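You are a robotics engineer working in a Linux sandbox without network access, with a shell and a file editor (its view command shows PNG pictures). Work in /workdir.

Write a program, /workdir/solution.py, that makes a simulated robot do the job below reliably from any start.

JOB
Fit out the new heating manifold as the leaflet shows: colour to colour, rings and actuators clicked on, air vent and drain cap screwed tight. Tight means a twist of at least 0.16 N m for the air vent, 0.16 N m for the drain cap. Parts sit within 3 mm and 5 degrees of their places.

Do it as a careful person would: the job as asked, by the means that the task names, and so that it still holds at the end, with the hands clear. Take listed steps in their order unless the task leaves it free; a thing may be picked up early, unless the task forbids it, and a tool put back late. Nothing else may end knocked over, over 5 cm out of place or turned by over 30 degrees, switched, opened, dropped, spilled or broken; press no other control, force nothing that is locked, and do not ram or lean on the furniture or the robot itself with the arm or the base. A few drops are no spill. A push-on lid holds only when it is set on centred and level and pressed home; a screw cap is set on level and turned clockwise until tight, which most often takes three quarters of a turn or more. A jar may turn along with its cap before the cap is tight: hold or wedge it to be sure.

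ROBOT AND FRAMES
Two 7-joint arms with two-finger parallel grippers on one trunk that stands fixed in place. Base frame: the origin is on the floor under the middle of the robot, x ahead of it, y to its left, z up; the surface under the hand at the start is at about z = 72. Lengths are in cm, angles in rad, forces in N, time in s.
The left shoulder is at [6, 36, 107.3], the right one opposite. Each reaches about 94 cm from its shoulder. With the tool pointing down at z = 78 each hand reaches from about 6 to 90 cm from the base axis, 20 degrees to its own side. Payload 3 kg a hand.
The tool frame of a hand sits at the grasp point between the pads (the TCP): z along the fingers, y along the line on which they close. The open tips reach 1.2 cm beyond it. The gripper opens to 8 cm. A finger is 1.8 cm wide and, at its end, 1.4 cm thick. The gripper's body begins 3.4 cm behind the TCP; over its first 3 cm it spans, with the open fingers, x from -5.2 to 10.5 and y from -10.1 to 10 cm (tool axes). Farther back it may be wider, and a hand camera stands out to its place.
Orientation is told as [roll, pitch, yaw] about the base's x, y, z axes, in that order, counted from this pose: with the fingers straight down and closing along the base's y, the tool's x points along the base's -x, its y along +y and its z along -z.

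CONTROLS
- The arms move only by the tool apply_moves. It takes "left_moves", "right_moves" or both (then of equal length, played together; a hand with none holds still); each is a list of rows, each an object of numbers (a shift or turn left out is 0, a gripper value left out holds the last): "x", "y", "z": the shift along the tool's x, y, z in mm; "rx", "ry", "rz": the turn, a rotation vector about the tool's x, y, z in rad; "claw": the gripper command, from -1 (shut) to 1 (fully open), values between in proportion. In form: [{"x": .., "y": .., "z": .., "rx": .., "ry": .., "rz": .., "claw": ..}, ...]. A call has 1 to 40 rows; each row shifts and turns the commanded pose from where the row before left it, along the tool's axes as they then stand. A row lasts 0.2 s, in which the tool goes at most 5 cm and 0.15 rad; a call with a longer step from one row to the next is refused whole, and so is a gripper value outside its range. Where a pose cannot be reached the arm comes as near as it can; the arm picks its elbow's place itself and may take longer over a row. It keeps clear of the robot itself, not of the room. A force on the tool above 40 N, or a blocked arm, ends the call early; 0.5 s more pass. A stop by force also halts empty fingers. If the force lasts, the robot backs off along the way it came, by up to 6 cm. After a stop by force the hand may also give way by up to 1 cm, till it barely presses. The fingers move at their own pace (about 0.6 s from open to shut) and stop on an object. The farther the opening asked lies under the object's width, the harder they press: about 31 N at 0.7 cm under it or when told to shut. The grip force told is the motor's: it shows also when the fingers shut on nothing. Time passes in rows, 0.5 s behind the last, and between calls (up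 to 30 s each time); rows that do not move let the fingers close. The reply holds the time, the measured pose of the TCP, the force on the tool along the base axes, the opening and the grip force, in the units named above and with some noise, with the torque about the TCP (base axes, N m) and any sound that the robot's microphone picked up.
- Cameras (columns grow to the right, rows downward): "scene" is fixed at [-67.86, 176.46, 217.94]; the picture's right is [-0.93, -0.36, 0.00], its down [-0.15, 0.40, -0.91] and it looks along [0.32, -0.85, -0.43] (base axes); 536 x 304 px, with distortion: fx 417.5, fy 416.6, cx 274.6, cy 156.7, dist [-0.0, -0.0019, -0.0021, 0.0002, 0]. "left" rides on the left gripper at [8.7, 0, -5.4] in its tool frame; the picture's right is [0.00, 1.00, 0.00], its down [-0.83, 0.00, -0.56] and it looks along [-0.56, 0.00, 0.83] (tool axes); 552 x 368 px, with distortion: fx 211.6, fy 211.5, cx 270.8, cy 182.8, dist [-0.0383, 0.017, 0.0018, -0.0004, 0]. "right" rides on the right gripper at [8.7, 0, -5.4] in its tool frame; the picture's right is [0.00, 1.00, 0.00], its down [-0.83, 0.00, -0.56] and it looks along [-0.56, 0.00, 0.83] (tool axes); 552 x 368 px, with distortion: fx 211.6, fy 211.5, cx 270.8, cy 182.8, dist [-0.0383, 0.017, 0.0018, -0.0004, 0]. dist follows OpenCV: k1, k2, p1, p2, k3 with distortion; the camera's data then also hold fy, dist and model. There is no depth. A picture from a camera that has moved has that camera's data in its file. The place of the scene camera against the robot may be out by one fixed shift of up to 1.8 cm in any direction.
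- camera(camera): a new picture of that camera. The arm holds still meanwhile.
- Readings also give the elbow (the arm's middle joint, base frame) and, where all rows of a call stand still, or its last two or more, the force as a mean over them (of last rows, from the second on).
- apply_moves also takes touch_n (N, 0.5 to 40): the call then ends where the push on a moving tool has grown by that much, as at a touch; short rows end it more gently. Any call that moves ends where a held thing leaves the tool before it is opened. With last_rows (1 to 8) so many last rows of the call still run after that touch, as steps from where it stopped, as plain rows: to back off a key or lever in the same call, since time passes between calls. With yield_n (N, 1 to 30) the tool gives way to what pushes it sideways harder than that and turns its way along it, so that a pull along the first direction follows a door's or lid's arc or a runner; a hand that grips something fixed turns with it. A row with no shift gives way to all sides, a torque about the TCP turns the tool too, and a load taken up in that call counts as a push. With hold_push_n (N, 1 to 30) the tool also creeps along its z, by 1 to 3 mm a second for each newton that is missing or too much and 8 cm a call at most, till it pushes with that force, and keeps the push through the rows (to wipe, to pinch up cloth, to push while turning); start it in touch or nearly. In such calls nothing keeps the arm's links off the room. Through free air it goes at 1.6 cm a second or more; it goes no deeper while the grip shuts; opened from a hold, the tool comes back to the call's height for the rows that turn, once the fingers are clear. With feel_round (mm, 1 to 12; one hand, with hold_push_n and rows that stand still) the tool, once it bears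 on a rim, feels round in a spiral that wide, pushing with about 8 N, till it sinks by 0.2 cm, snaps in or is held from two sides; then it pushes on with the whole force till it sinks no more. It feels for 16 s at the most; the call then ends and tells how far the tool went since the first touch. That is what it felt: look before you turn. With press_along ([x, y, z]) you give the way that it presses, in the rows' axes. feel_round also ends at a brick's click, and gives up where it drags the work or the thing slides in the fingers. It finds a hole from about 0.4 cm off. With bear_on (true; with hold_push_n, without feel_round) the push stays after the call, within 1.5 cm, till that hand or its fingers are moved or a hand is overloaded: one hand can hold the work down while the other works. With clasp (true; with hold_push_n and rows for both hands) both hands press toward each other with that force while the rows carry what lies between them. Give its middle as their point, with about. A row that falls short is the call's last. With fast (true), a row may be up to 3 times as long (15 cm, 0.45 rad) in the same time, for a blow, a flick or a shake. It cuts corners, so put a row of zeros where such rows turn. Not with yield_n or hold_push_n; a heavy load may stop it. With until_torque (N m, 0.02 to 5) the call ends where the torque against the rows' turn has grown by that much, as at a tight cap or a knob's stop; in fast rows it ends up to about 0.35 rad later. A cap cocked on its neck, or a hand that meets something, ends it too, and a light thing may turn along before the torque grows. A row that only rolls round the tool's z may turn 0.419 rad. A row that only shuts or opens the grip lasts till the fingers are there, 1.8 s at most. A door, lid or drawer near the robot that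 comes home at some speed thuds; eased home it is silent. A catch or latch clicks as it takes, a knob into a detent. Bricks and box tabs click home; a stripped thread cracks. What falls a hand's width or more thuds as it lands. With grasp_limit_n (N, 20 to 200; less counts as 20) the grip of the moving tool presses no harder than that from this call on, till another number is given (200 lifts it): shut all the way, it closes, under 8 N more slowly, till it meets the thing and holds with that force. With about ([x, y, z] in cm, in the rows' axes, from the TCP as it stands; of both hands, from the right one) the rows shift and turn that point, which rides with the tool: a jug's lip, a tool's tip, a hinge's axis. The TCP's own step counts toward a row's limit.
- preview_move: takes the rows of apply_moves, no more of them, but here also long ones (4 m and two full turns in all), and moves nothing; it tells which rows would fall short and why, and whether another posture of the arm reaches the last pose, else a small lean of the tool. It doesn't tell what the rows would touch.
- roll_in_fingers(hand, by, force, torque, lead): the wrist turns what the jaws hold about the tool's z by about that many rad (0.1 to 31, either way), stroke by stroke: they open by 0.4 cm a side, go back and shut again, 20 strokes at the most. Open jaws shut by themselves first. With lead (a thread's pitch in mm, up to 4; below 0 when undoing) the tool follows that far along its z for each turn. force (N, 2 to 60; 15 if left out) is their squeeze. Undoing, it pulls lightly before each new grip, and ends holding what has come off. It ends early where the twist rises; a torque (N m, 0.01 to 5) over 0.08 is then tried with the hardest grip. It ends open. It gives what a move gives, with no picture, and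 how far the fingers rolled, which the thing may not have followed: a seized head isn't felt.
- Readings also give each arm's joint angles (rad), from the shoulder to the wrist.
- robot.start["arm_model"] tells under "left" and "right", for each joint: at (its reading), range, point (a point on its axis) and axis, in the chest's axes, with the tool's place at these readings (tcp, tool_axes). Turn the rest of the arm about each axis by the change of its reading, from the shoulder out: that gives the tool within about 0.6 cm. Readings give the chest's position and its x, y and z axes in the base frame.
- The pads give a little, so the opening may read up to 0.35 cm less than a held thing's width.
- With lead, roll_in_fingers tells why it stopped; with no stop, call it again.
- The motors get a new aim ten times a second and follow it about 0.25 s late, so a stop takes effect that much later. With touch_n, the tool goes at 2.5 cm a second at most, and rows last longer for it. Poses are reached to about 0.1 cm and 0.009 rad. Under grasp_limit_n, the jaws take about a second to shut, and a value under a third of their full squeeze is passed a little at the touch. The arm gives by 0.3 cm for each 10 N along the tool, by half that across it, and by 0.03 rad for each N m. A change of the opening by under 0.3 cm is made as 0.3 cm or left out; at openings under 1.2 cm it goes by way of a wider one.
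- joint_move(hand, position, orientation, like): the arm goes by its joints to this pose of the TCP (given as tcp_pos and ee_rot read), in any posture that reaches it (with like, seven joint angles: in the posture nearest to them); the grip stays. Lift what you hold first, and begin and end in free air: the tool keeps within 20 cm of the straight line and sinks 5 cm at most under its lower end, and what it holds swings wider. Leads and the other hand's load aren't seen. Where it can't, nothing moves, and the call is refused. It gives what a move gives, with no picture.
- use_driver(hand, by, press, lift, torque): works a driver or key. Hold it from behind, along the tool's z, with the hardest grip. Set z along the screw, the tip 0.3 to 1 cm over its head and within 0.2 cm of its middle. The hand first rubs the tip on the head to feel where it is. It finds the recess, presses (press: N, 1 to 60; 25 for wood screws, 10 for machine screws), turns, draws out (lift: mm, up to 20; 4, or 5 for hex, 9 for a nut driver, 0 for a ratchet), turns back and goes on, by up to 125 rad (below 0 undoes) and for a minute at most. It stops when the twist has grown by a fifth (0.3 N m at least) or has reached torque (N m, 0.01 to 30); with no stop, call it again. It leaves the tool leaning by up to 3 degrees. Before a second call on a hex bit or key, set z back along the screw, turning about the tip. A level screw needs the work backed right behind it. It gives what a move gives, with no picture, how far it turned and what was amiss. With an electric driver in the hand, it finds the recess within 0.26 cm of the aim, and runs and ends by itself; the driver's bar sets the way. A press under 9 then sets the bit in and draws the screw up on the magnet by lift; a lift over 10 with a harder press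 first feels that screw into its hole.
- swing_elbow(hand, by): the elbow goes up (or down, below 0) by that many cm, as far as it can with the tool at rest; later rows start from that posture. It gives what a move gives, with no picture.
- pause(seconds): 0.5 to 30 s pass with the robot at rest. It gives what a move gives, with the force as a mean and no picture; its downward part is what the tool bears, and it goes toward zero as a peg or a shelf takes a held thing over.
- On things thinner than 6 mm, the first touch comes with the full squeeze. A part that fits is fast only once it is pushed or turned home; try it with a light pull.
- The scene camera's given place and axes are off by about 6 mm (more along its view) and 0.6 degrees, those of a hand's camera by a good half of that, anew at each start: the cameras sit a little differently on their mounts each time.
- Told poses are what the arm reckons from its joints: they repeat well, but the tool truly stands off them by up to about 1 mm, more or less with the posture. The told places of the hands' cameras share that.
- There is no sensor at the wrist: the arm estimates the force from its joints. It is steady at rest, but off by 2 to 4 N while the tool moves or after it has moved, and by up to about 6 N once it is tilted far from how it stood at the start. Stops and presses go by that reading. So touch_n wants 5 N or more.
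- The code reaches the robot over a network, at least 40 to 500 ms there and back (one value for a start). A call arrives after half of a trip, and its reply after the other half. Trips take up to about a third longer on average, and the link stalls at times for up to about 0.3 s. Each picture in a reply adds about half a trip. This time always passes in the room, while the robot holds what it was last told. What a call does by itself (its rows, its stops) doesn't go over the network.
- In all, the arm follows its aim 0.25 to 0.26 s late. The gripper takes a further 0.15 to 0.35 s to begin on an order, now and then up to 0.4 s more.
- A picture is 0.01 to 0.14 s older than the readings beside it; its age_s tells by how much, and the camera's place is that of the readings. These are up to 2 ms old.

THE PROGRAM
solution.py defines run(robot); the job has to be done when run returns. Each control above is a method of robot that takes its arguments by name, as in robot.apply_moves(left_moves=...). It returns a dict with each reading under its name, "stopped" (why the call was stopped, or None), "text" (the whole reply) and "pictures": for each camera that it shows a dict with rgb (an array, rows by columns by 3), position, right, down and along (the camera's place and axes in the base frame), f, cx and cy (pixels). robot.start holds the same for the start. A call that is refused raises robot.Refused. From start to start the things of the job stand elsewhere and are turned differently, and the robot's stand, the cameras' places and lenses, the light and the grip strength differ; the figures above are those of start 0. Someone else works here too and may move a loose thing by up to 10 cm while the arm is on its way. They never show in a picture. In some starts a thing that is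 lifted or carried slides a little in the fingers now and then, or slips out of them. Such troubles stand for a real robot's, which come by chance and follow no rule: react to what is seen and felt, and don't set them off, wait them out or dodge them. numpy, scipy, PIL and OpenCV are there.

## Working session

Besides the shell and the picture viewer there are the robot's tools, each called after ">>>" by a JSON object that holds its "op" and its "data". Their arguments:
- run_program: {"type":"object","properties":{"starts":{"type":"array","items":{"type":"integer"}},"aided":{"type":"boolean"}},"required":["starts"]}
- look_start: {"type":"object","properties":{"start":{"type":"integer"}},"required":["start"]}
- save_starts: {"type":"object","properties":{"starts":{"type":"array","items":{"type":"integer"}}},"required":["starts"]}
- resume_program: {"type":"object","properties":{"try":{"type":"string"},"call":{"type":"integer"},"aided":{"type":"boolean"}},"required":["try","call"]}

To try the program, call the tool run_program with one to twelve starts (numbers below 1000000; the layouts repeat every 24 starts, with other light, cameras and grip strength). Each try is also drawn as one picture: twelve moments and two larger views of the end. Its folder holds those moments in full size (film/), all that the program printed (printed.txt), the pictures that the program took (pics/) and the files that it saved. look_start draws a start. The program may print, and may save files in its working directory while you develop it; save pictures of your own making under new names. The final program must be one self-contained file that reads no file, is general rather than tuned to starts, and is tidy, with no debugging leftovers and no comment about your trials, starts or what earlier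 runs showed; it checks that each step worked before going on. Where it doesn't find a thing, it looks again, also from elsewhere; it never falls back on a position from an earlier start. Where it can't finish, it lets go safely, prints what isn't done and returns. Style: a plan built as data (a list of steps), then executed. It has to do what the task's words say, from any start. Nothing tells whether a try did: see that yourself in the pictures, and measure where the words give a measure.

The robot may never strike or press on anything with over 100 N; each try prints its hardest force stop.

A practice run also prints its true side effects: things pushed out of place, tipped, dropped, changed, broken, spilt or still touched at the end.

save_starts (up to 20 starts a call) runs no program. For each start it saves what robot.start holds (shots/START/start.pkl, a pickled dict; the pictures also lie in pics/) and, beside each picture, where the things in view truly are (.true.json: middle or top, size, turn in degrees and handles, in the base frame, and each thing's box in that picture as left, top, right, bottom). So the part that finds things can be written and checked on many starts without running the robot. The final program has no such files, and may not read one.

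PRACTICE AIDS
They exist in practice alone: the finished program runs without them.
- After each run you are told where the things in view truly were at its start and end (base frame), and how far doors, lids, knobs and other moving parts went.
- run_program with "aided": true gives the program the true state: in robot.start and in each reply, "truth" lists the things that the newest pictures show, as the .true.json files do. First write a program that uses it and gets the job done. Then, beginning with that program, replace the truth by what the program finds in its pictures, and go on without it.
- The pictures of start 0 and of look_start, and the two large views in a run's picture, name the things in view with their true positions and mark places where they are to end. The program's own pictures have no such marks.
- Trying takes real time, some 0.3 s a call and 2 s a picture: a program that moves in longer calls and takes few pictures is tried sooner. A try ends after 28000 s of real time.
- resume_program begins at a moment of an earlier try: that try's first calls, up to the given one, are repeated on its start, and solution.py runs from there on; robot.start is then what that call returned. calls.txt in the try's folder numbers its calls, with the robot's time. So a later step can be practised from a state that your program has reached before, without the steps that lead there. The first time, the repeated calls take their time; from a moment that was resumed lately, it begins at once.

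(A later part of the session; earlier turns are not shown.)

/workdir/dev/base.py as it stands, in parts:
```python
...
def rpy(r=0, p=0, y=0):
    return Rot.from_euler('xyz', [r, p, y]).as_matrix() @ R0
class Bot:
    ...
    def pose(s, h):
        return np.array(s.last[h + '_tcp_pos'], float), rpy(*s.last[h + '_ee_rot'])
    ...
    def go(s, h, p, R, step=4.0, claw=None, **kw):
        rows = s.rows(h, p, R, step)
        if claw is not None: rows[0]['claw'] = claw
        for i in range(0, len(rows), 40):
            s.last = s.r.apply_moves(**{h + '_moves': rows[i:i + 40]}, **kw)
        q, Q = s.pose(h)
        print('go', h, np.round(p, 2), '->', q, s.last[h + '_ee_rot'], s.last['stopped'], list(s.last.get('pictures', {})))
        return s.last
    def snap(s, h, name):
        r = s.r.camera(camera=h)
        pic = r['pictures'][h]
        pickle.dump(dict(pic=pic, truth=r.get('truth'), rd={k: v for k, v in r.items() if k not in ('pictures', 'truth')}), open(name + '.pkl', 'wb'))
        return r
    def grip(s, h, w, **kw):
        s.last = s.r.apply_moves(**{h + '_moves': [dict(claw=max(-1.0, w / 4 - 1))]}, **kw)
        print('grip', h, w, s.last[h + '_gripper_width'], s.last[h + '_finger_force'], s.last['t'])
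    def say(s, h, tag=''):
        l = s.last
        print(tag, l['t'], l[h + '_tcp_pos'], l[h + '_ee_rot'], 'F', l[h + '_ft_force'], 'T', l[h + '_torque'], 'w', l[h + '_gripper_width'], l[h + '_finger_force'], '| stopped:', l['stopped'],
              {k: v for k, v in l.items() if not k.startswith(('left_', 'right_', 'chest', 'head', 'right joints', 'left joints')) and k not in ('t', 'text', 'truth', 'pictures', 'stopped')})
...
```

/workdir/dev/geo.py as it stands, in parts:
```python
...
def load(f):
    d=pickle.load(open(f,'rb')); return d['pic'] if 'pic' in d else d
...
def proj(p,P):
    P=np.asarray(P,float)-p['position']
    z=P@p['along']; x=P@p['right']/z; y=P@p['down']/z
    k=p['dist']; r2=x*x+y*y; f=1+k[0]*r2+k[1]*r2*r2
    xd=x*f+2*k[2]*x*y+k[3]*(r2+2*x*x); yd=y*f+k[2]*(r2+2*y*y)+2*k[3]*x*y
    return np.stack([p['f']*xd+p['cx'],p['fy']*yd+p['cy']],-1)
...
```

>>> {"op": "run_program", "data": {"starts": [1]}}

```text
start 1: the program ran to its end; ended at 154 s after 101 calls; force stops 2, the hardest at 53 N; side effects: none; picture: runs/005_start1/film.png
truly, at the start (base frame, cm): valve insert middle [66.6, 23.8, 74.4], turned -99.0 degrees; flow meter middle [65.4, -32.8, 75.7], turned 108.0 degrees; valve insert middle [71.3, 26.8, 74.4], turned 147.0 degrees; flow meter middle [71.4, -23.0, 75.7], turned -90.0 degrees; valve insert middle [79.1, 26.4, 74.4], turned -4.0 degrees; flow meter middle [76.3, -25.5, 75.7], turned 64.0 degrees; valve insert middle [83.1, 24.1, 74.4], turned 56.0 degrees; flow meter middle [85.0, -23.0, 75.7], turned -90.0 degrees; blue thermometer middle [61.9, 18.8, 74.3], turned -89.0 degrees; red thermometer middle [78.5, 38.5, 74.3], turned -24.0 degrees; red actuator middle [78.2, -36.6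, 75.5], turned -90.0 degrees; locking ring middle [62.4, 31.2, 73.7], turned 44.0 degrees; yellow actuator middle [64.0, -8.7, 74.8], turned 101.0 degrees; locking ring middle [90.2, 25.1, 73.3], turned -119.0 degrees; green actuator middle [85.0, -36.6, 75.5], turned -90.0 degrees; locking ring middle [79.9, 31.1, 73.7], turned 14.0 degrees
truly, at the end (base frame, cm): flow meter middle [65.4, -32.9, 75.7], turned 107.0 degrees; flow meter middle [71.4, -23.0, 75.7], turned -90.0 degrees; flow meter middle [76.3, -25.5, 75.7], turned 64.0 degrees; flow meter middle [85.0, -23.0, 75.7], turned -90.0 degrees; blue thermometer middle [61.9, 18.7, 74.3], turned -89.0 degrees; red thermometer middle [78.5, 38.5, 74.3], turned -24.0 degrees; red actuator middle [78.1, -36.7, 75.5], turned -90.0 degrees; locking ring middle [62.4, 31.3, 73.7], turned 43.0 degrees; yellow actuator middle [63.6, -8.5, 74.8], turned 162.0 degrees; green actuator middle [85.0, -36.6, 75.5], turned -90.0 degrees; locking ring middle [79.9, 31.1, 73.7], turned 14.0 degrees; blue actuator middle [70.8, -35.3, 74.8], turned 126.0 degrees; locking ring middle [91.5, 30.9, 72.8], turned -19.0 degrees; air vent middle [83.4, -30.4, 74.4], turned 109.0 degrees; drain cap middle [67.4, -23.2, 73.8], turned 99.0 degrees; new manifold middle [78.8, 0.3, 75.9], turned -90.0 degrees
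7, -0.8] T [0.04, 0.05, 0.1] w 1.17 41.7 | stopped: None {}
go right [ 65.4 -32.8  90. ] -> [ 65.34 -32.82  90.01] [0.002, 0.0, 0.004] None []
go right [ 58 -10  98] -> [58.14 -9.85 97.95] [0.001, 0.0, -1.569] None []
go right [58 -9 98] -> [ 59.25 -10.47  98.03] [0.0, 0.03, -0.36] stopped in row 12 (right hand): the force on the tool passed its limit at 47 N (the readings are from after the stop) (hand on the other arm); the commanded pose is now the measured one []
go right [58 -9 98] -> [57.95 -8.94 98.  ] [1.098, 0.002, 0.007] None []
go right [ 58 -14  98] -> [ 58.03 -13.99  97.98] [0.0, 0.002, 0.0] None []
go right [ 65.4 -32.8  90. ] -> [ 65.42 -32.79  89.98] [0.002, 0.0, 0.002] None []
go right [ 65.4 -32.8  78.2] -> [ 65.46 -32.82  78.24] [0.0, -0.004, 0.0] None []
grip right 3.5 3.45 0.0 116.8
go right [ 65.4 -32.8  90. ] -> [ 65.34 -32.81  90.1 ] [-0.002, -0.004, 0.0] None []
go right [ 78.2 -36.6  88. ] -> [ 78.2  -36.63  87.93] [0.0, 0.003, 0.0] None []
go right [ 78.2 -36.6  78.2] -> [ 78.23 -36.59  78.17] [-0.002, 0.001, 0.0] None []
grip right 0 3.65 42.0 123.2
 123.2 [78.21, -36.57, 78.13] [0.0, 0.001, 0.0] F [0.2, 1.0, -0.1] T [-0.09, 0.03, 0.19] w 3.65 42.0 | stopped: None {'stops so far': '1, the hardest at 47 N'}
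go right [ 78.2 -36.6  90. ] -> [ 78.22 -36.61  89.96] [-0.002, 0.001, 0.0] None []
go right [ 58 -10  98] -> [58.12 -9.95 98.1 ] [-0.003, 0.0, -1.573] None []
go right [58 -9 98] -> [ 59.35 -10.35  98.  ] [0.002, 0.042, -0.267] stopped in row 12 (right hand): the force on the tool passed its limit at 53 N (the readings are from after the stop) (hand on the other arm); the commanded pose is now the measured one []
go right [58 -9 98] -> [57.91 -8.85 98.15] [1.1, 0.0, 0.005] None []
go right [ 58 -14  98] -> [ 58.06 -14.05  97.87] [-0.003, 0.001, 0.002] None []
go right [ 78.2 -36.6  90. ] -> [ 78.3  -36.52  90.  ] [0.002, -0.002, 0.004] None []
go right [ 78.2 -36.6  78.2] -> [ 78.21 -36.6   78.22] [0.0, 0.0, 0.004] None []
grip right 5.5 5.46 0.0 142.2
go right [ 78.2 -36.6  90. ] -> [ 78.21 -36.62  89.91] [-0.002, 0.0, -0.001] None []
go right [ 80 -30  84] -> [ 79.98 -30.05  84.15] [-0.002, 0.0, 0.007] None []
go right [ 76 -30  90] -> [ 76.06 -29.88  89.95] [-0.002, 0.002, -0.003] None []
go right [ 68 -23  84] -> [ 67.98 -22.95  84.01] [0.007, 0.0, -0.005] None []
go right [ 64 -23  86] -> [ 63.96 -23.1   85.94] [-0.002, -0.006, 0.005] None []
go right [ 70 -15  86] -> [ 70.05 -15.04  86.03] [-0.004, 0.0, -0.798] None []
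```

```bash
cd /workdir; grep -E "grip (left|right) 0" runs/005_start1/printed.txt; python3 -c "
import sys; sys.path.insert(0,'dev')
from geo import *
from base import rpy
rows=[]
for n,h in (('ins','left'),('ring','left'),('th','left'),('fm','right'),('act','right')):
    row=[]
    for k in ('grip','side','bot'):
        p=load(f'runs/005_start1/{n}_{k}.pkl')
        sg=1 if h=='left' else -1
        if k=='side':
            s=40
            A,B=np.meshgrid(np.arange(-4,4,1/s),np.arange(-2,6,1/s))
            P=np.array([58,10*sg,98.])+A[...,None]*[1,0,0]+B[...,None]*[0,0,-1]
            uv=proj(p,P).astype('f4'); im=cv2.remap(p['rgb'],uv[...,0],uv[...,1],cv2.INTER_CUBIC)
            for g in range(0,321,40):
                im[:8,g:g+1]=255; im[g:g+1,:8]=255
        else:
            im=cv2.rotate(p['rgb'],cv2.ROTATE_180)
            im=im[40:200,200:360] if k=='grip' else im[120:280,200:360]
            im=cv2.resize(im,(320,320),interpolation=cv2.INTER_CUBIC)
        row.append(im)
    rows.append(np.vstack(row))
cv2.imwrite('tmp/a.png',np.hstack(rows)[:,:,::-1])
"

```

```text
grip left 0 1.91 41.9 10.5
grip left 0 2.82 42.0 36.4
grip left 0 3.48 41.7 63.2
grip right 0 1.17 41.7 98.3
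grip right 0 3.65 42.0 123.2
```

View /workdir/tmp/a.png

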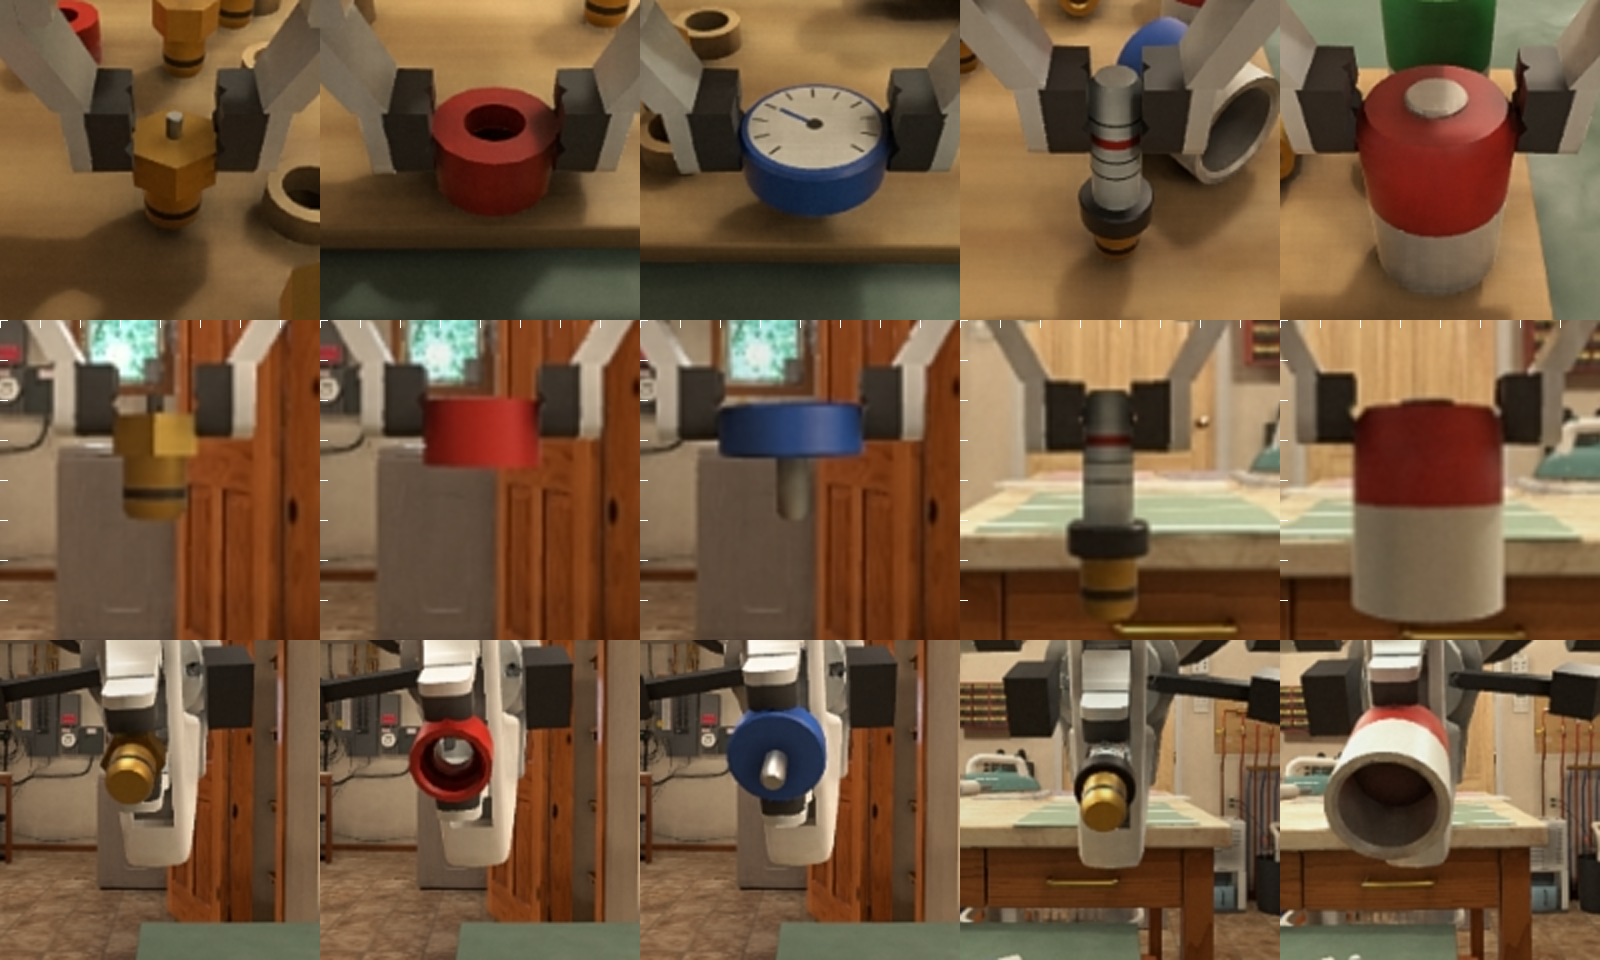

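```bash
cd /workdir; python3 -c "
import sys; sys.path.insert(0,'dev')
from geo import *
ims=[]
for i,c in ((0,[83.4,-30.4,74.4]),(1,[83.4,-30.4,74.4]),(2,[67.4,-23.2,73.8]),(3,[67.4,-23.2,73.8]),(4,[74.8,-13.6,79]),(4,[74.8,-7.6,79])):
    p=load(f'runs/005_start1/v{i}.pkl')
    u,v=proj(p,c)
    im=cv2.getRectSubPix(p['rgb'],(110,110),(u,v))
    ims.append(cv2.resize(cv2.rotate(im,cv2.ROTATE_180),(520,520),interpolation=cv2.INTER_CUBIC))
cv2.imwrite('tmp/a.png',np.vstack([np.hstack(ims[:3]),np.hstack(ims[3:])])[:,:,::-1])
"
cat dev/base.py > solution.py; cat >> solution.py <<'EOF'
def run(robot):
    b = Bot(robot)
    b.go('left',[45,45,105],rpy(0,0,0))
    k=0
    for p,pit,y in [([80,-26,86],0,0),([70,-22,86],0,0),([70,-15,86],0,-0.8),([72,-8,85],0,0),([72,0,85],0,0),([72,8,85],0,0.5),([80,-8,85],-0.3,0),([80,0,85],-0.3,0.3),([80,8,85],-0.4,0.5),([72,-4,83],-0.8,0),([78,-16,83],-0.5,0.8),([66,-8,80],-0.6,0)]:
        b.go('right',[p[0],p[1],90],rpy(0,pit,y))
        b.go('right',p,rpy(0,pit,y)); r=b.snap('right','m%d'%k); k+=1
        for t in r['truth']:
            if t['name'] in ('air vent','drain cap') or 'mani' in t['name'] or t['size'][0]>6 or t['size'][1]>6: print(t)
EOF
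```

```text
(no output)
```

View /workdir/tmp/a.png

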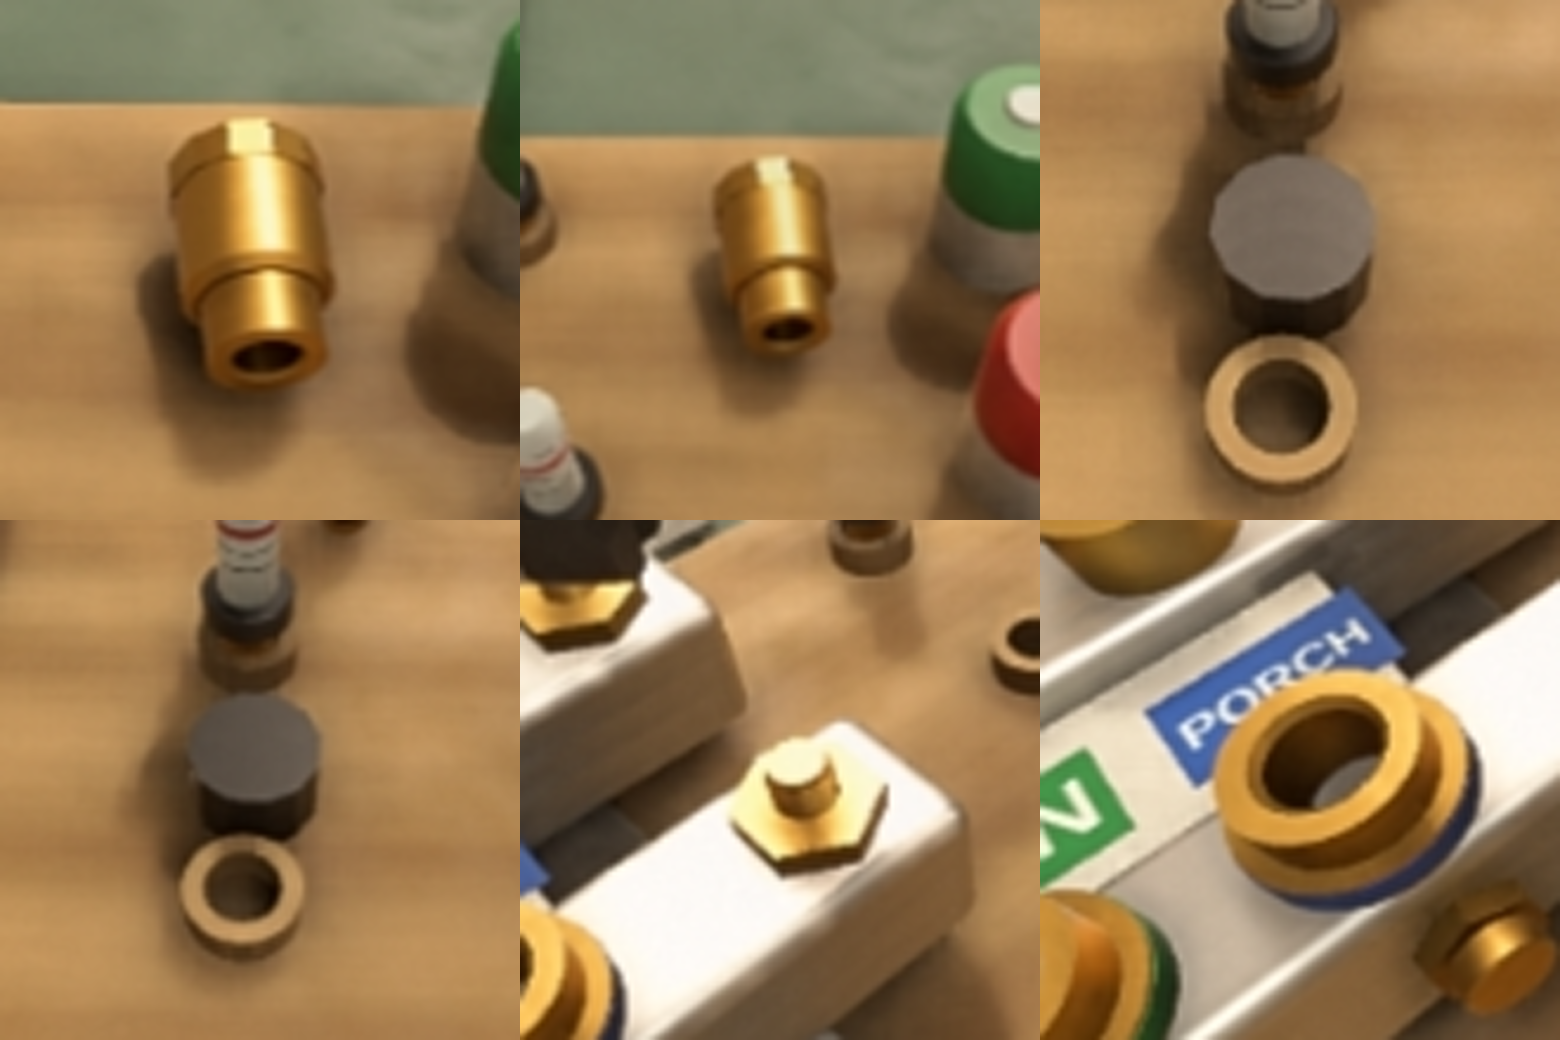

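>>> {"op": "run_program", "data": {"starts": [5], "aided": true}}

```text
start 5: the program ran to its end; ended at 52 s after 37 calls; force stops 0; side effects: none; picture: runs/006_start5/film.png
truly, at the start (base frame, cm): valve insert middle [67.5, 22.5, 74.4], turned -78.0 degrees; flow meter middle [63.6, -6.6, 75.7], turned -46.0 degrees; valve insert middle [88.9, 31.2, 74.4], turned -84.0 degrees; flow meter middle [71.4, -23.0, 75.7], turned -90.0 degrees; valve insert middle [63.1, 26.0, 74.4], turned -161.0 degrees; flow meter middle [80.1, -25.1, 75.7], turned 47.0 degrees; valve insert middle [86.3, 24.6, 74.4], turned -159.0 degrees; flow meter middle [85.0, -23.0, 75.7], turned -90.0 degrees; blue thermometer middle [61.4, 18.2, 74.3], turned 42.0 degrees; red thermometer middle [76.6, 43.6, 73.4], turned -119.0 degrees; red actuator middle [67.3, -28.5, 74.8], turned -176.0 degrees; locking ring middle [65.0, 32.3, 73.7], turned -130.0 degrees; yellow actuator middle [64.4, -18.2, 74.8], turned 67.0 degrees; locking ring middle [71.9, 31.0, 73.7], turned 159.0 degrees; green actuator middle [84.0, -32.6, 74.8], turned -79.0 degrees; locking ring middle [78.2, 29.8, 73.7], turned -90.0 degrees
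truly, at the end (base frame, cm): valve insert middle [67.5, 22.5, 74.4], turned -78.0 degrees; flow meter middle [63.6, -6.6, 75.7], turned -46.0 degrees; valve insert middle [88.9, 31.2, 74.4], turned -84.0 degrees; flow meter middle [71.4, -23.0, 75.7], turned -90.0 degrees; valve insert middle [63.1, 26.0, 74.4], turned -161.0 degrees; flow meter middle [80.1, -25.1, 75.7], turned 47.0 degrees; valve insert middle [86.3, 24.6, 74.4], turned -159.0 degrees; flow meter middle [85.0, -23.0, 75.7], turned -90.0 degrees; blue thermometer middle [61.4, 18.2, 74.3], turned 42.0 degrees; red thermometer middle [76.6, 43.6, 73.4], turned -119.0 degrees; red actuator middle [67.3, -28.5, 74.8], turned -176.0 degrees; locking ring middle [65.0, 32.3, 73.7], turned -130.0 degrees; yellow actuator middle [64.4, -18.2, 74.8], turned 67.0 degrees; locking ring middle [71.9, 31.0, 73.7], turned 159.0 degrees; green actuator middle [84.0, -32.6, 74.8], turned -79.0 degrees; locking ring middle [78.2, 29.8, 73.7], turned -90.0 degrees
go left [ 45  45 105] -> [ 45.    45.03 104.98] [0.0, -0.003, 0.0] None []
go right [ 80 -26  90] -> [ 80.01 -26.12  89.98] [0.0, 0.002, 0.002] None []
go right [ 80 -26  86] -> [ 80.08 -25.92  86.1 ] [0.0, 0.0, 0.002] None []
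go right [ 70 -22  90] -> [ 69.94 -21.97  89.98] [0.002, -0.003, -0.009] None []
go right [ 70 -22  86] -> [ 69.99 -22.04  85.98] [0.002, 0.0, 0.002] None []
go right [ 70 -15  90] -> [ 70.04 -14.98  89.93] [-0.004, -0.002, -0.801] None []
go right [ 70 -15  86] -> [ 69.96 -15.02  86.01] [-0.002, -0.002, -0.796] None []
go right [72 -8 90] -> [72.03 -8.02 90.09] [0.002, 0.0, 0.002] None []
go right [72 -8 85] -> [72.04 -8.01 85.  ] [0.002, -0.001, -0.002] None []
go right [72  0 90] -> [72.01  0.   89.96] [0.002, 0.0, -0.002] None []
go right [72  0 85] -> [ 7.195e+01 -1.000e-02  8.489e+01] [0.003, -0.001, -0.002] None []
go right [72  8 90] -> [72.02  7.98 89.99] [-0.007, 0.002, 0.504] None []
go right [72  8 85] -> [72.    8.1  85.06] [0.002, 0.0, 0.503] None []
go right [80 -8 90] -> [79.81 -7.91 89.99] [0.0, -0.302, -0.005] None []
go right [80 -8 85] -> [80.1  -8.11 85.03] [0.0, -0.298, 0.002] None []
go right [80  0 90] -> [7.993e+01 1.000e-02 9.000e+01] [-0.005, -0.299, 0.3] None []
go right [80  0 85] -> [8.009e+01 5.000e-02 8.499e+01] [0.003, -0.299, 0.304] None []
go right [80  8 90] -> [79.98  7.91 89.97] [-0.002, -0.4, 0.494] None []
go right [80  8 85] -> [80.08  8.03 85.12] [0.0, -0.401, 0.501] None []
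go right [72 -4 90] -> [71.9  -4.01 89.87] [0.007, -0.796, -0.003] None []
go right [72 -4 83] -> [72.08 -4.01 83.06] [0.006, -0.805, -0.001] None []
go right [ 78 -16  90] -> [ 77.93 -15.98  90.08] [-0.003, -0.498, 0.803] None []
go right [ 78 -16  83] -> [ 78.03 -16.03  82.99] [-0.003, -0.499, 0.797] None []
go right [66 -8 90] -> [66.02 -7.9  90.02] [0.005, -0.6, 0.0] None []
go right [66 -8 80] -> [65.98 -8.09 79.94] [-0.003, -0.597, -0.005] None []
```

```bash
cd /workdir; python3 -c "
import sys; sys.path.insert(0,'dev')
from geo import *
ims=[]
for i in range(12):
    d=pickle.load(open(f'runs/006_start5/m{i}.pkl','rb'))
    print(i,len(d['truth']),sorted(set(t['name'] for t in d['truth'])))
    ims.append(cv2.rotate(d['pic']['rgb'],cv2.ROTATE_180))
cv2.imwrite('tmp/a.png',np.vstack([np.hstack(ims[i:i+3]) for i in (0,3,6,9)])[:,:,::-1])
"

```

```text
0 16 ['blue thermometer', 'flow meter', 'green actuator', 'locking ring', 'red actuator', 'red thermometer', 'valve insert', 'yellow actuator']
1 16 ['blue thermometer', 'flow meter', 'green actuator', 'locking ring', 'red actuator', 'red thermometer', 'valve insert', 'yellow actuator']
2 16 ['blue thermometer', 'flow meter', 'green actuator', 'locking ring', 'red actuator', 'red thermometer', 'valve insert', 'yellow actuator']
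3 16 ['blue thermometer', 'flow meter', 'green actuator', 'locking ring', 'red actuator', 'red thermometer', 'valve insert', 'yellow actuator']
4 16 ['blue thermometer', 'flow meter', 'green actuator', 'locking ring', 'red actuator', 'red thermometer', 'valve insert', 'yellow actuator']
5 16 ['blue thermometer', 'flow meter', 'green actuator', 'locking ring', 'red actuator', 'red thermometer', 'valve insert', 'yellow actuator']
6 16 ['blue thermometer', 'flow meter', 'green actuator', 'locking ring', 'red actuator', 'red thermometer', 'valve insert', 'yellow actuator']
7 16 ['blue thermometer', 'flow meter', 'green actuator', 'locking ring', 'red actuator', 'red thermometer', 'valve insert', 'yellow actuator']
8 16 ['blue thermometer', 'flow meter', 'green actuator', 'locking ring', 'red actuator', 'red thermometer', 'valve insert', 'yellow actuator']
9 16 ['blue thermometer', 'flow meter', 'green actuator', 'locking ring', 'red actuator', 'red thermometer', 'valve insert', 'yellow actuator']
10 16 ['blue thermometer', 'flow meter', 'green actuator', 'locking ring', 'red actuator', 'red thermometer', 'valve insert', 'yellow actuator']
11 16 ['blue thermometer', 'flow meter', 'green actuator', 'locking ring', 'red actuator', 'red thermometer', 'valve insert', 'yellow actuator']
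```

View /workdir/tmp/a.png

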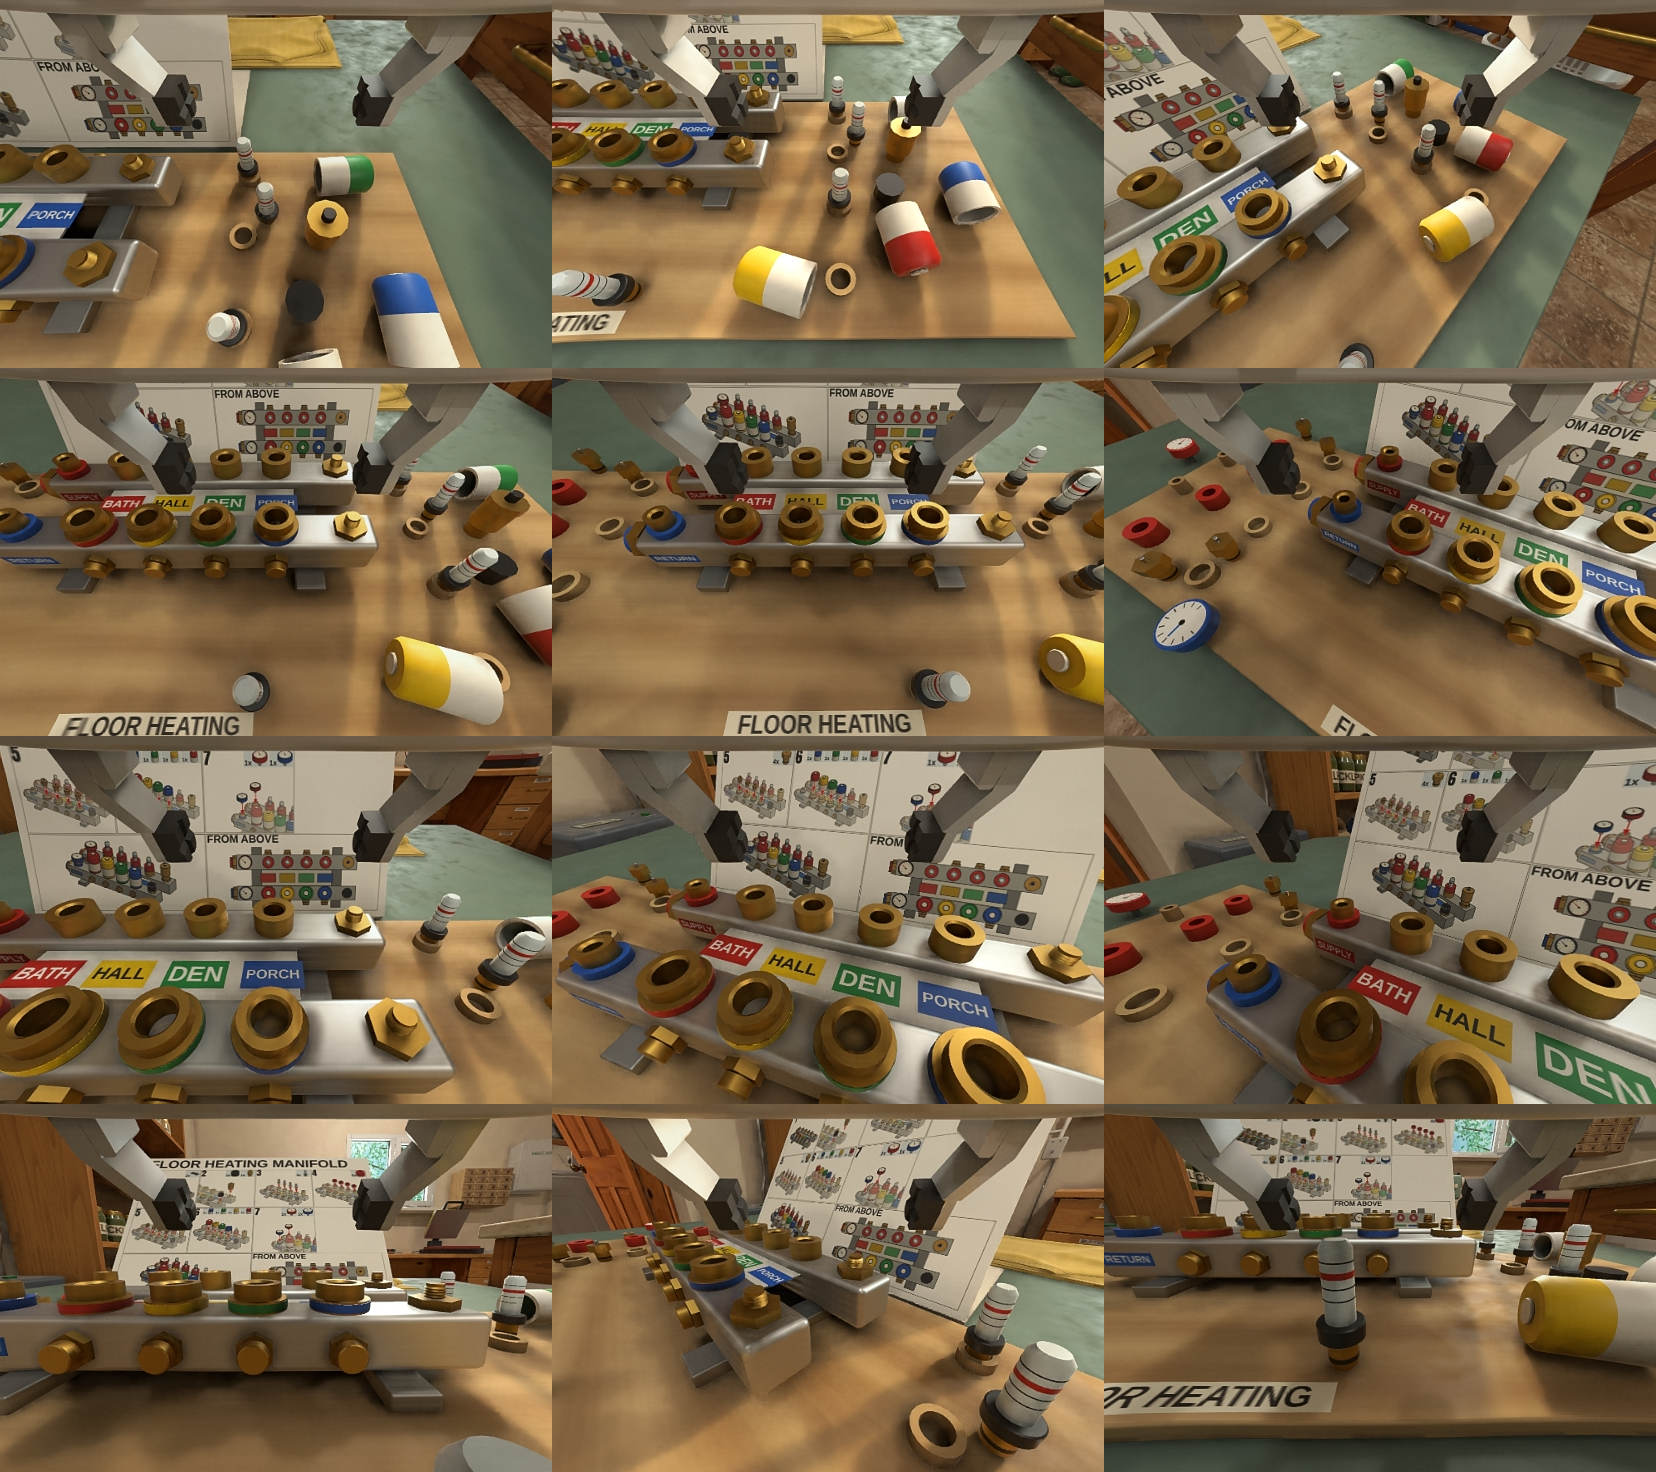

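```bash
cd /workdir; cat >> dev/base.py <<'EOF'
def _go(s, h, p, R, step=4.0, claw=None, quiet=True, **kw):
    rows = s.rows(h, p, R, step)
    if claw is not None: rows[0]['claw'] = claw
    for i in range(0, len(rows), 40):
        s.last = s.r.apply_moves(**{h + '_moves': rows[i:i + 40]}, **kw)
    if s.last['stopped'] or np.linalg.norm(s.pose(h)[0] - p) > 0.3 or not quiet: s.say(h, 'go ' + str(np.round(p, 2)))
def _fine(s, h, p, R, n=3):
    for i in range(n):
        s.go(h, p, R, step=1.5)
        e = s.pose(h)[0] - p; a = Rot.from_matrix(s.pose(h)[1] @ R.T).as_rotvec()
        if np.linalg.norm(e) < 0.04: break
    print('fine', i, np.round(e, 2), np.round(a, 3))
def _do(s, h, rows, tag='', **kw):
    s.last = s.r.apply_moves(**{h + '_moves': rows}, **kw); s.say(h, tag)
Bot.go = _go; Bot.fine = _fine; Bot.do = _do
def down(R): return [float(v) for v in R.T @ [0, 0, -1.0]]
EOF
cat dev/base.py > solution.py; cat >> solution.py <<'EOF'
def pick(b,h,p,R,w,**kw):
    b.go(h,[p[0],p[1],90],R,claw=w/4-1)
    b.go(h,[p[0],p[1],p[2]+1.5],R,step=3)
    b.fine(h,p,R)
    b.grip(h,0,**kw); b.say(h,'gripped')
    b.go(h,[p[0],p[1],92],R,step=3)
def run(robot):
    b = Bot(robot); h='right'
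    b.go('left',[45,45,105],rpy(0,0,0))
    R=rpy(0,0,0.3)
    pick(b,h,[67.4,-23.2,74.9],R,4.0)   # cap foot 2.0 under tcp
    b.go(h,[74.8,-13.5,86],R)
    b.fine(h,[74.8,-13.5,82.3],R)
    b.snap(h,'cap0')
    b.go(h,[74.8,-13.5,79.5],R,step=0.2,touch_n=6,quiet=False)
    print(b.last['text'])
    b.do(h,[{}]*8,'push',hold_push_n=8)
    b.snap(h,'cap1')
    for k in range(4):
        b.do(h,[dict(rz=0.14)]*8,'turn',hold_push_n=6,until_torque=0.25)
        if b.last['stopped']: break
        b.grip(h,4)
        p,Q=b.pose(h)
        b.go(h,p,R)
        b.grip(h,0)
    b.last=robot.roll_in_fingers(hand=h,by=6,force=40,torque=0.25,lead=1.5); b.say(h,'roll')
    b.grip(h,4)
    b.go(h,[74.8,-13.5,88],R)
    b.snap(h,'cap2')
    # flow meter
    R=rpy(0,-0.3,0.35)
    pick(b,h,[65.4,-32.8,77.9],R,3.0)  # foot 5.0 under tcp
    b.go(h,[82.8,-7.5,90],R)
    b.fine(h,[82.8,-7.5,85.0],R)
    b.snap(h,'fm0')
    b.go(h,[82.8,-7.5,82],R,step=0.2,touch_n=6,quiet=False)
    b.do(h,[{}]*8,'push',hold_push_n=8,press_along=down(R),feel_round=4)
    b.do(h,[{}]*8,'push',hold_push_n=20,press_along=down(R))
    b.grip(h,3)
    b.go(h,[82.8,-7.5,88],R)
    b.snap(h,'fm1')
    R=rpy(0,-0.3,0.35)
    pick(b,h,[76.3,-25.5,77.9],R,3.0)
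    R=rpy(0,-0.45,0.5)
    b.go(h,[82.8,-20,92],rpy(0,-0.3,0.35))
    R=rpy(0,-0.3,0.5)
    b.go(h,[82.8,2.5,92],R)
    b.fine(h,[82.8,2.5,85.0],R)
    b.snap(h,'fm2')
    b.go(h,[82.8,2.5,82],R,step=0.2,touch_n=6,quiet=False)
    b.do(h,[{}]*8,'push',hold_push_n=8,press_along=down(R),feel_round=4)
    b.do(h,[{}]*8,'push',hold_push_n=20,press_along=down(R))
    b.grip(h,3)
    b.go(h,[82.8,2.5,90],R)
    b.snap(h,'fm3')
    b.go(h,[45,-45,105],rpy(0,0,0))
    h='left'
    R=rpy(0,-0.3,-0.4)
    pick(b,h,[62.4,31.2,74.5],R,4.5)  # foot 1.6 under
    b.go(h,[82.8,2.5,92],R)
    b.fine(h,[82.8,2.5,85.8],R)
    b.snap(h,'ring0')
    b.go(h,[82.8,2.5,80],R,step=0.2,touch_n=6,quiet=False)
    b.do(h,[{}]*8,'push',hold_push_n=8,press_along=down(R),feel_round=4)
    b.do(h,[{}]*8,'push',hold_push_n=15,press_along=down(R))
    b.do(h,[{}]*8,'push',hold_push_n=28,press_along=down(R))
    b.grip(h,4.5)
    b.go(h,[82.8,2.5,90],R)
    b.snap(h,'ring1')
    R=rpy(0,0,0)
    pick(b,h,[71.3,26.8,75.9],R,4)  # foot 3.0
    b.go(h,[74.8,2.5,90],R)
    b.fine(h,[74.8,2.5,83],R)
    b.snap(h,'ins0')
    b.go(h,[74.8,2.5,79],R,step=0.2,touch_n=6,quiet=False)
    b.do(h,[{}]*8,'push',hold_push_n=8,press_along=down(R),feel_round=4)
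    b.do(h,[{}]*8,'push',hold_push_n=20,press_along=down(R))
    b.grip(h,4)
    b.go(h,[74.8,2.5,90],R)
    b.snap(h,'ins1')
    pick(b,h,[61.9,18.8,75.7],R,5.5)  # foot 2.8
    b.go(h,[74.8,13.5,90],R)
    b.fine(h,[74.8,13.5,83],R)
    b.snap(h,'th0')
    b.go(h,[74.8,13.5,79],R,step=0.2,touch_n=6,quiet=False)
    b.do(h,[{}]*8,'push',hold_push_n=8,press_along=down(R),feel_round=4)
    b.do(h,[{}]*8,'push',hold_push_n=20,press_along=down(R))
    b.grip(h,5.5)
    b.go(h,[74.8,13.5,90],R)
    b.snap(h,'th1')
    b.go('left',[45,45,105],rpy(0,0,0))
    h='right'
    R=rpy(0,0,1.57)
    pick(b,h,[78.2,-36.6,77.6],R,5.2)  # foot 4.7
    b.go(h,[70,-15,94],R)
    b.go(h,[74.8,2.5,94],R)
    b.fine(h,[74.8,2.5,86.5],R)
    b.snap(h,'act0')
    b.go(h,[74.8,2.5,82],R,step=0.2,touch_n=6,quiet=False)
    b.do(h,[{}]*8,'push',hold_push_n=8,press_along=down(R),feel_round=4)
    b.do(h,[{}]*8,'push',hold_push_n=15,press_along=down(R))
    b.do(h,[{}]*8,'push',hold_push_n=28,press_along=down(R))
    b.grip(h,5.2)
    b.go(h,[74.8,2.5,92],R)
    b.go(h,[70,0,92],rpy(0,0,0))
    b.snap(h,'act1')
EOF
```

```text
(no output)
```

>>> {"op": "run_program", "data": {"starts": [1], "aided": true}}

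```text
start 1: the program ran to its end; ended at 296 s after 138 calls; force stops 0; side effects: none; picture: runs/007_start1/film.png
truly, at the start (base frame, cm): valve insert middle [66.6, 23.8, 74.4], turned -99.0 degrees; flow meter middle [65.4, -32.8, 75.7], turned 108.0 degrees; valve insert middle [71.3, 26.8, 74.4], turned 147.0 degrees; flow meter middle [71.4, -23.0, 75.7], turned -90.0 degrees; valve insert middle [79.1, 26.4, 74.4], turned -4.0 degrees; flow meter middle [76.3, -25.5, 75.7], turned 64.0 degrees; valve insert middle [83.1, 24.1, 74.4], turned 56.0 degrees; flow meter middle [85.0, -23.0, 75.7], turned -90.0 degrees; blue thermometer middle [61.9, 18.8, 74.3], turned -89.0 degrees; red thermometer middle [78.5, 38.5, 74.3], turned -24.0 degrees; red actuator middle [78.2, -36.6, 75.5], turned -90.0 degrees; locking ring middle [62.4, 31.2, 73.7], turned 44.0 degrees; yellow actuator middle [64.0, -8.7, 74.8], turned 101.0 degrees; locking ring middle [90.2, 25.1, 73.3], turned -119.0 degrees; green actuator middle [85.0, -36.6, 75.5], turned -90.0 degrees; locking ring middle [79.9, 31.1, 73.7], turned 14.0 degrees
truly, at the end (base frame, cm): valve insert middle [66.7, 23.8, 74.4], turned -99.0 degrees; flow meter middle [82.9, -8.0, 80.2], turned 108.0 degrees; valve insert middle [74.9, 2.1, 79.2], turned 150.0 degrees; flow meter middle [71.4, -23.0, 75.7], turned -90.0 degrees; valve insert middle [79.2, 26.4, 74.4], turned -4.0 degrees; flow meter middle [82.9, 2.0, 80.2], turned 90.0 degrees; valve insert middle [83.2, 24.1, 74.4], turned 56.0 degrees; flow meter middle [85.0, -23.0, 75.7], turned -90.0 degrees; blue thermometer middle [74.9, 13.0, 78.7], turned -88.0 degrees; red thermometer middle [78.6, 38.5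, 74.3], turned -24.0 degrees; red actuator middle [74.9, 2.3, 80.8], turned -90.0 degrees; locking ring middle [82.9, 2.0, 79.7], turned 45.0 degrees; yellow actuator middle [63.7, -8.5, 74.8], turned 162.0 degrees; locking ring middle [90.2, 25.1, 73.3], turned -120.0 degrees; green actuator middle [85.0, -36.6, 75.5], turned -90.0 degrees; locking ring middle [80.0, 31.1, 73.7], turned 14.0 degrees
ot {'stopped in row 9 (left hand)': "the force on the tool changed by as much as was asked; the commanded pose now lies on the row's line, as far along as the tool got"}
push 250.3 [74.85, 12.96, 80.2] [-0.014, -0.005, 0.0] F [0.6, -2.0, 2.6] T [0.36, 0.3, 0.26] w 3.48 41.6 | stopped: stopped in row 8 (left hand): it sank and bears again, or is held from two sides; the commanded pose is now the measured one {'the left tool went since the first touch': [-0.03, -0.57, -1.54], 'stopped in row 8 (left hand)': 'it sank and bears again, or is held from two sides; the commanded pose is now the measured one'}
push 252.6 [74.88, 12.93, 80.19] [-0.007, -0.01, 0.002] F [-8.0, 1.0, 19.8] T [0.48, 0.43, 0.28] w 3.48 41.9 | stopped: None {}
grip left 5.5 5.48 0.1 254.7
go [74.8 13.5 90. ] 256.0 [74.82, 13.54, 88.98] [-0.005, 0.002, 0.002] F [1.5, -1.1, -0.3] T [0.24, 0.28, 0.04] w 5.48 0.1 | stopped: None {}
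fine 2 [ 0.01 -0.05  0.04] [ 0.004  0.002 -0.005]
grip right 0 3.7 42.4 269.0
gripped 269.0 [78.21, -36.64, 77.62] [0.0, -0.004, 1.567] F [-0.2, 0.0, 0.0] T [-0.14, -0.15, 0.06] w 3.7 42.4 | stopped: None {}
fine 0 [-0.02 -0.03 -0.01] [0.002 0.003 0.001]
go [74.8  2.5 82. ] 280.8 [74.78, 2.41, 83.57] [-0.002, 0.003, 1.57] F [-1.2, -1.5, 1.7] T [-0.02, -0.17, 0.18] w 3.7 41.8 | stopped: stopped in row 18 (right hand): the force on the tool changed by as much as was asked; the commanded pose now lies on the row's line, as far along as the tool got {'stopped in row 18 (right hand)': "the force on the tool changed by as much as was asked; the commanded pose now lies on the row's line, as far along as the tool got"}
push 285.0 [74.71, 2.25, 82.89] [-0.012, 0.006, 1.569] F [0.1, -1.5, 1.7] T [0.05, -0.18, -0.01] w 3.7 42.3 | stopped: stopped in row 8 (right hand): it sank and bears again, or is held from two sides; the commanded pose is now the measured one {'the right tool went since the first touch': [-0.11, -0.18, -0.68], 'stopped in row 8 (right hand)': 'it sank and bears again, or is held from two sides; the commanded pose is now the measured one'}
push 287.2 [74.74, 2.28, 82.88] [-0.012, 0.007, 1.569] F [-5.8, -4.6, 14.5] T [-0.1, 0.04, -0.06] w 3.7 42.0 | stopped: None {}
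push 289.5 [74.77, 2.35, 82.83] [-0.01, 0.002, 1.568] F [-10.5, -5.7, 27.1] T [-0.08, 0.26, -0.03] w 3.7 42.1 | stopped: None {}
grip right 5.2 5.19 0.1 291.6
go [74.8  2.5 92. ] 292.9 [74.75, 2.39, 90.2] [-0.005, 0.0, 1.569] F [0.6, -0.9, -0.8] T [0.12, -0.08, 0.15] w 5.19 0.1 | stopped: None {}
```

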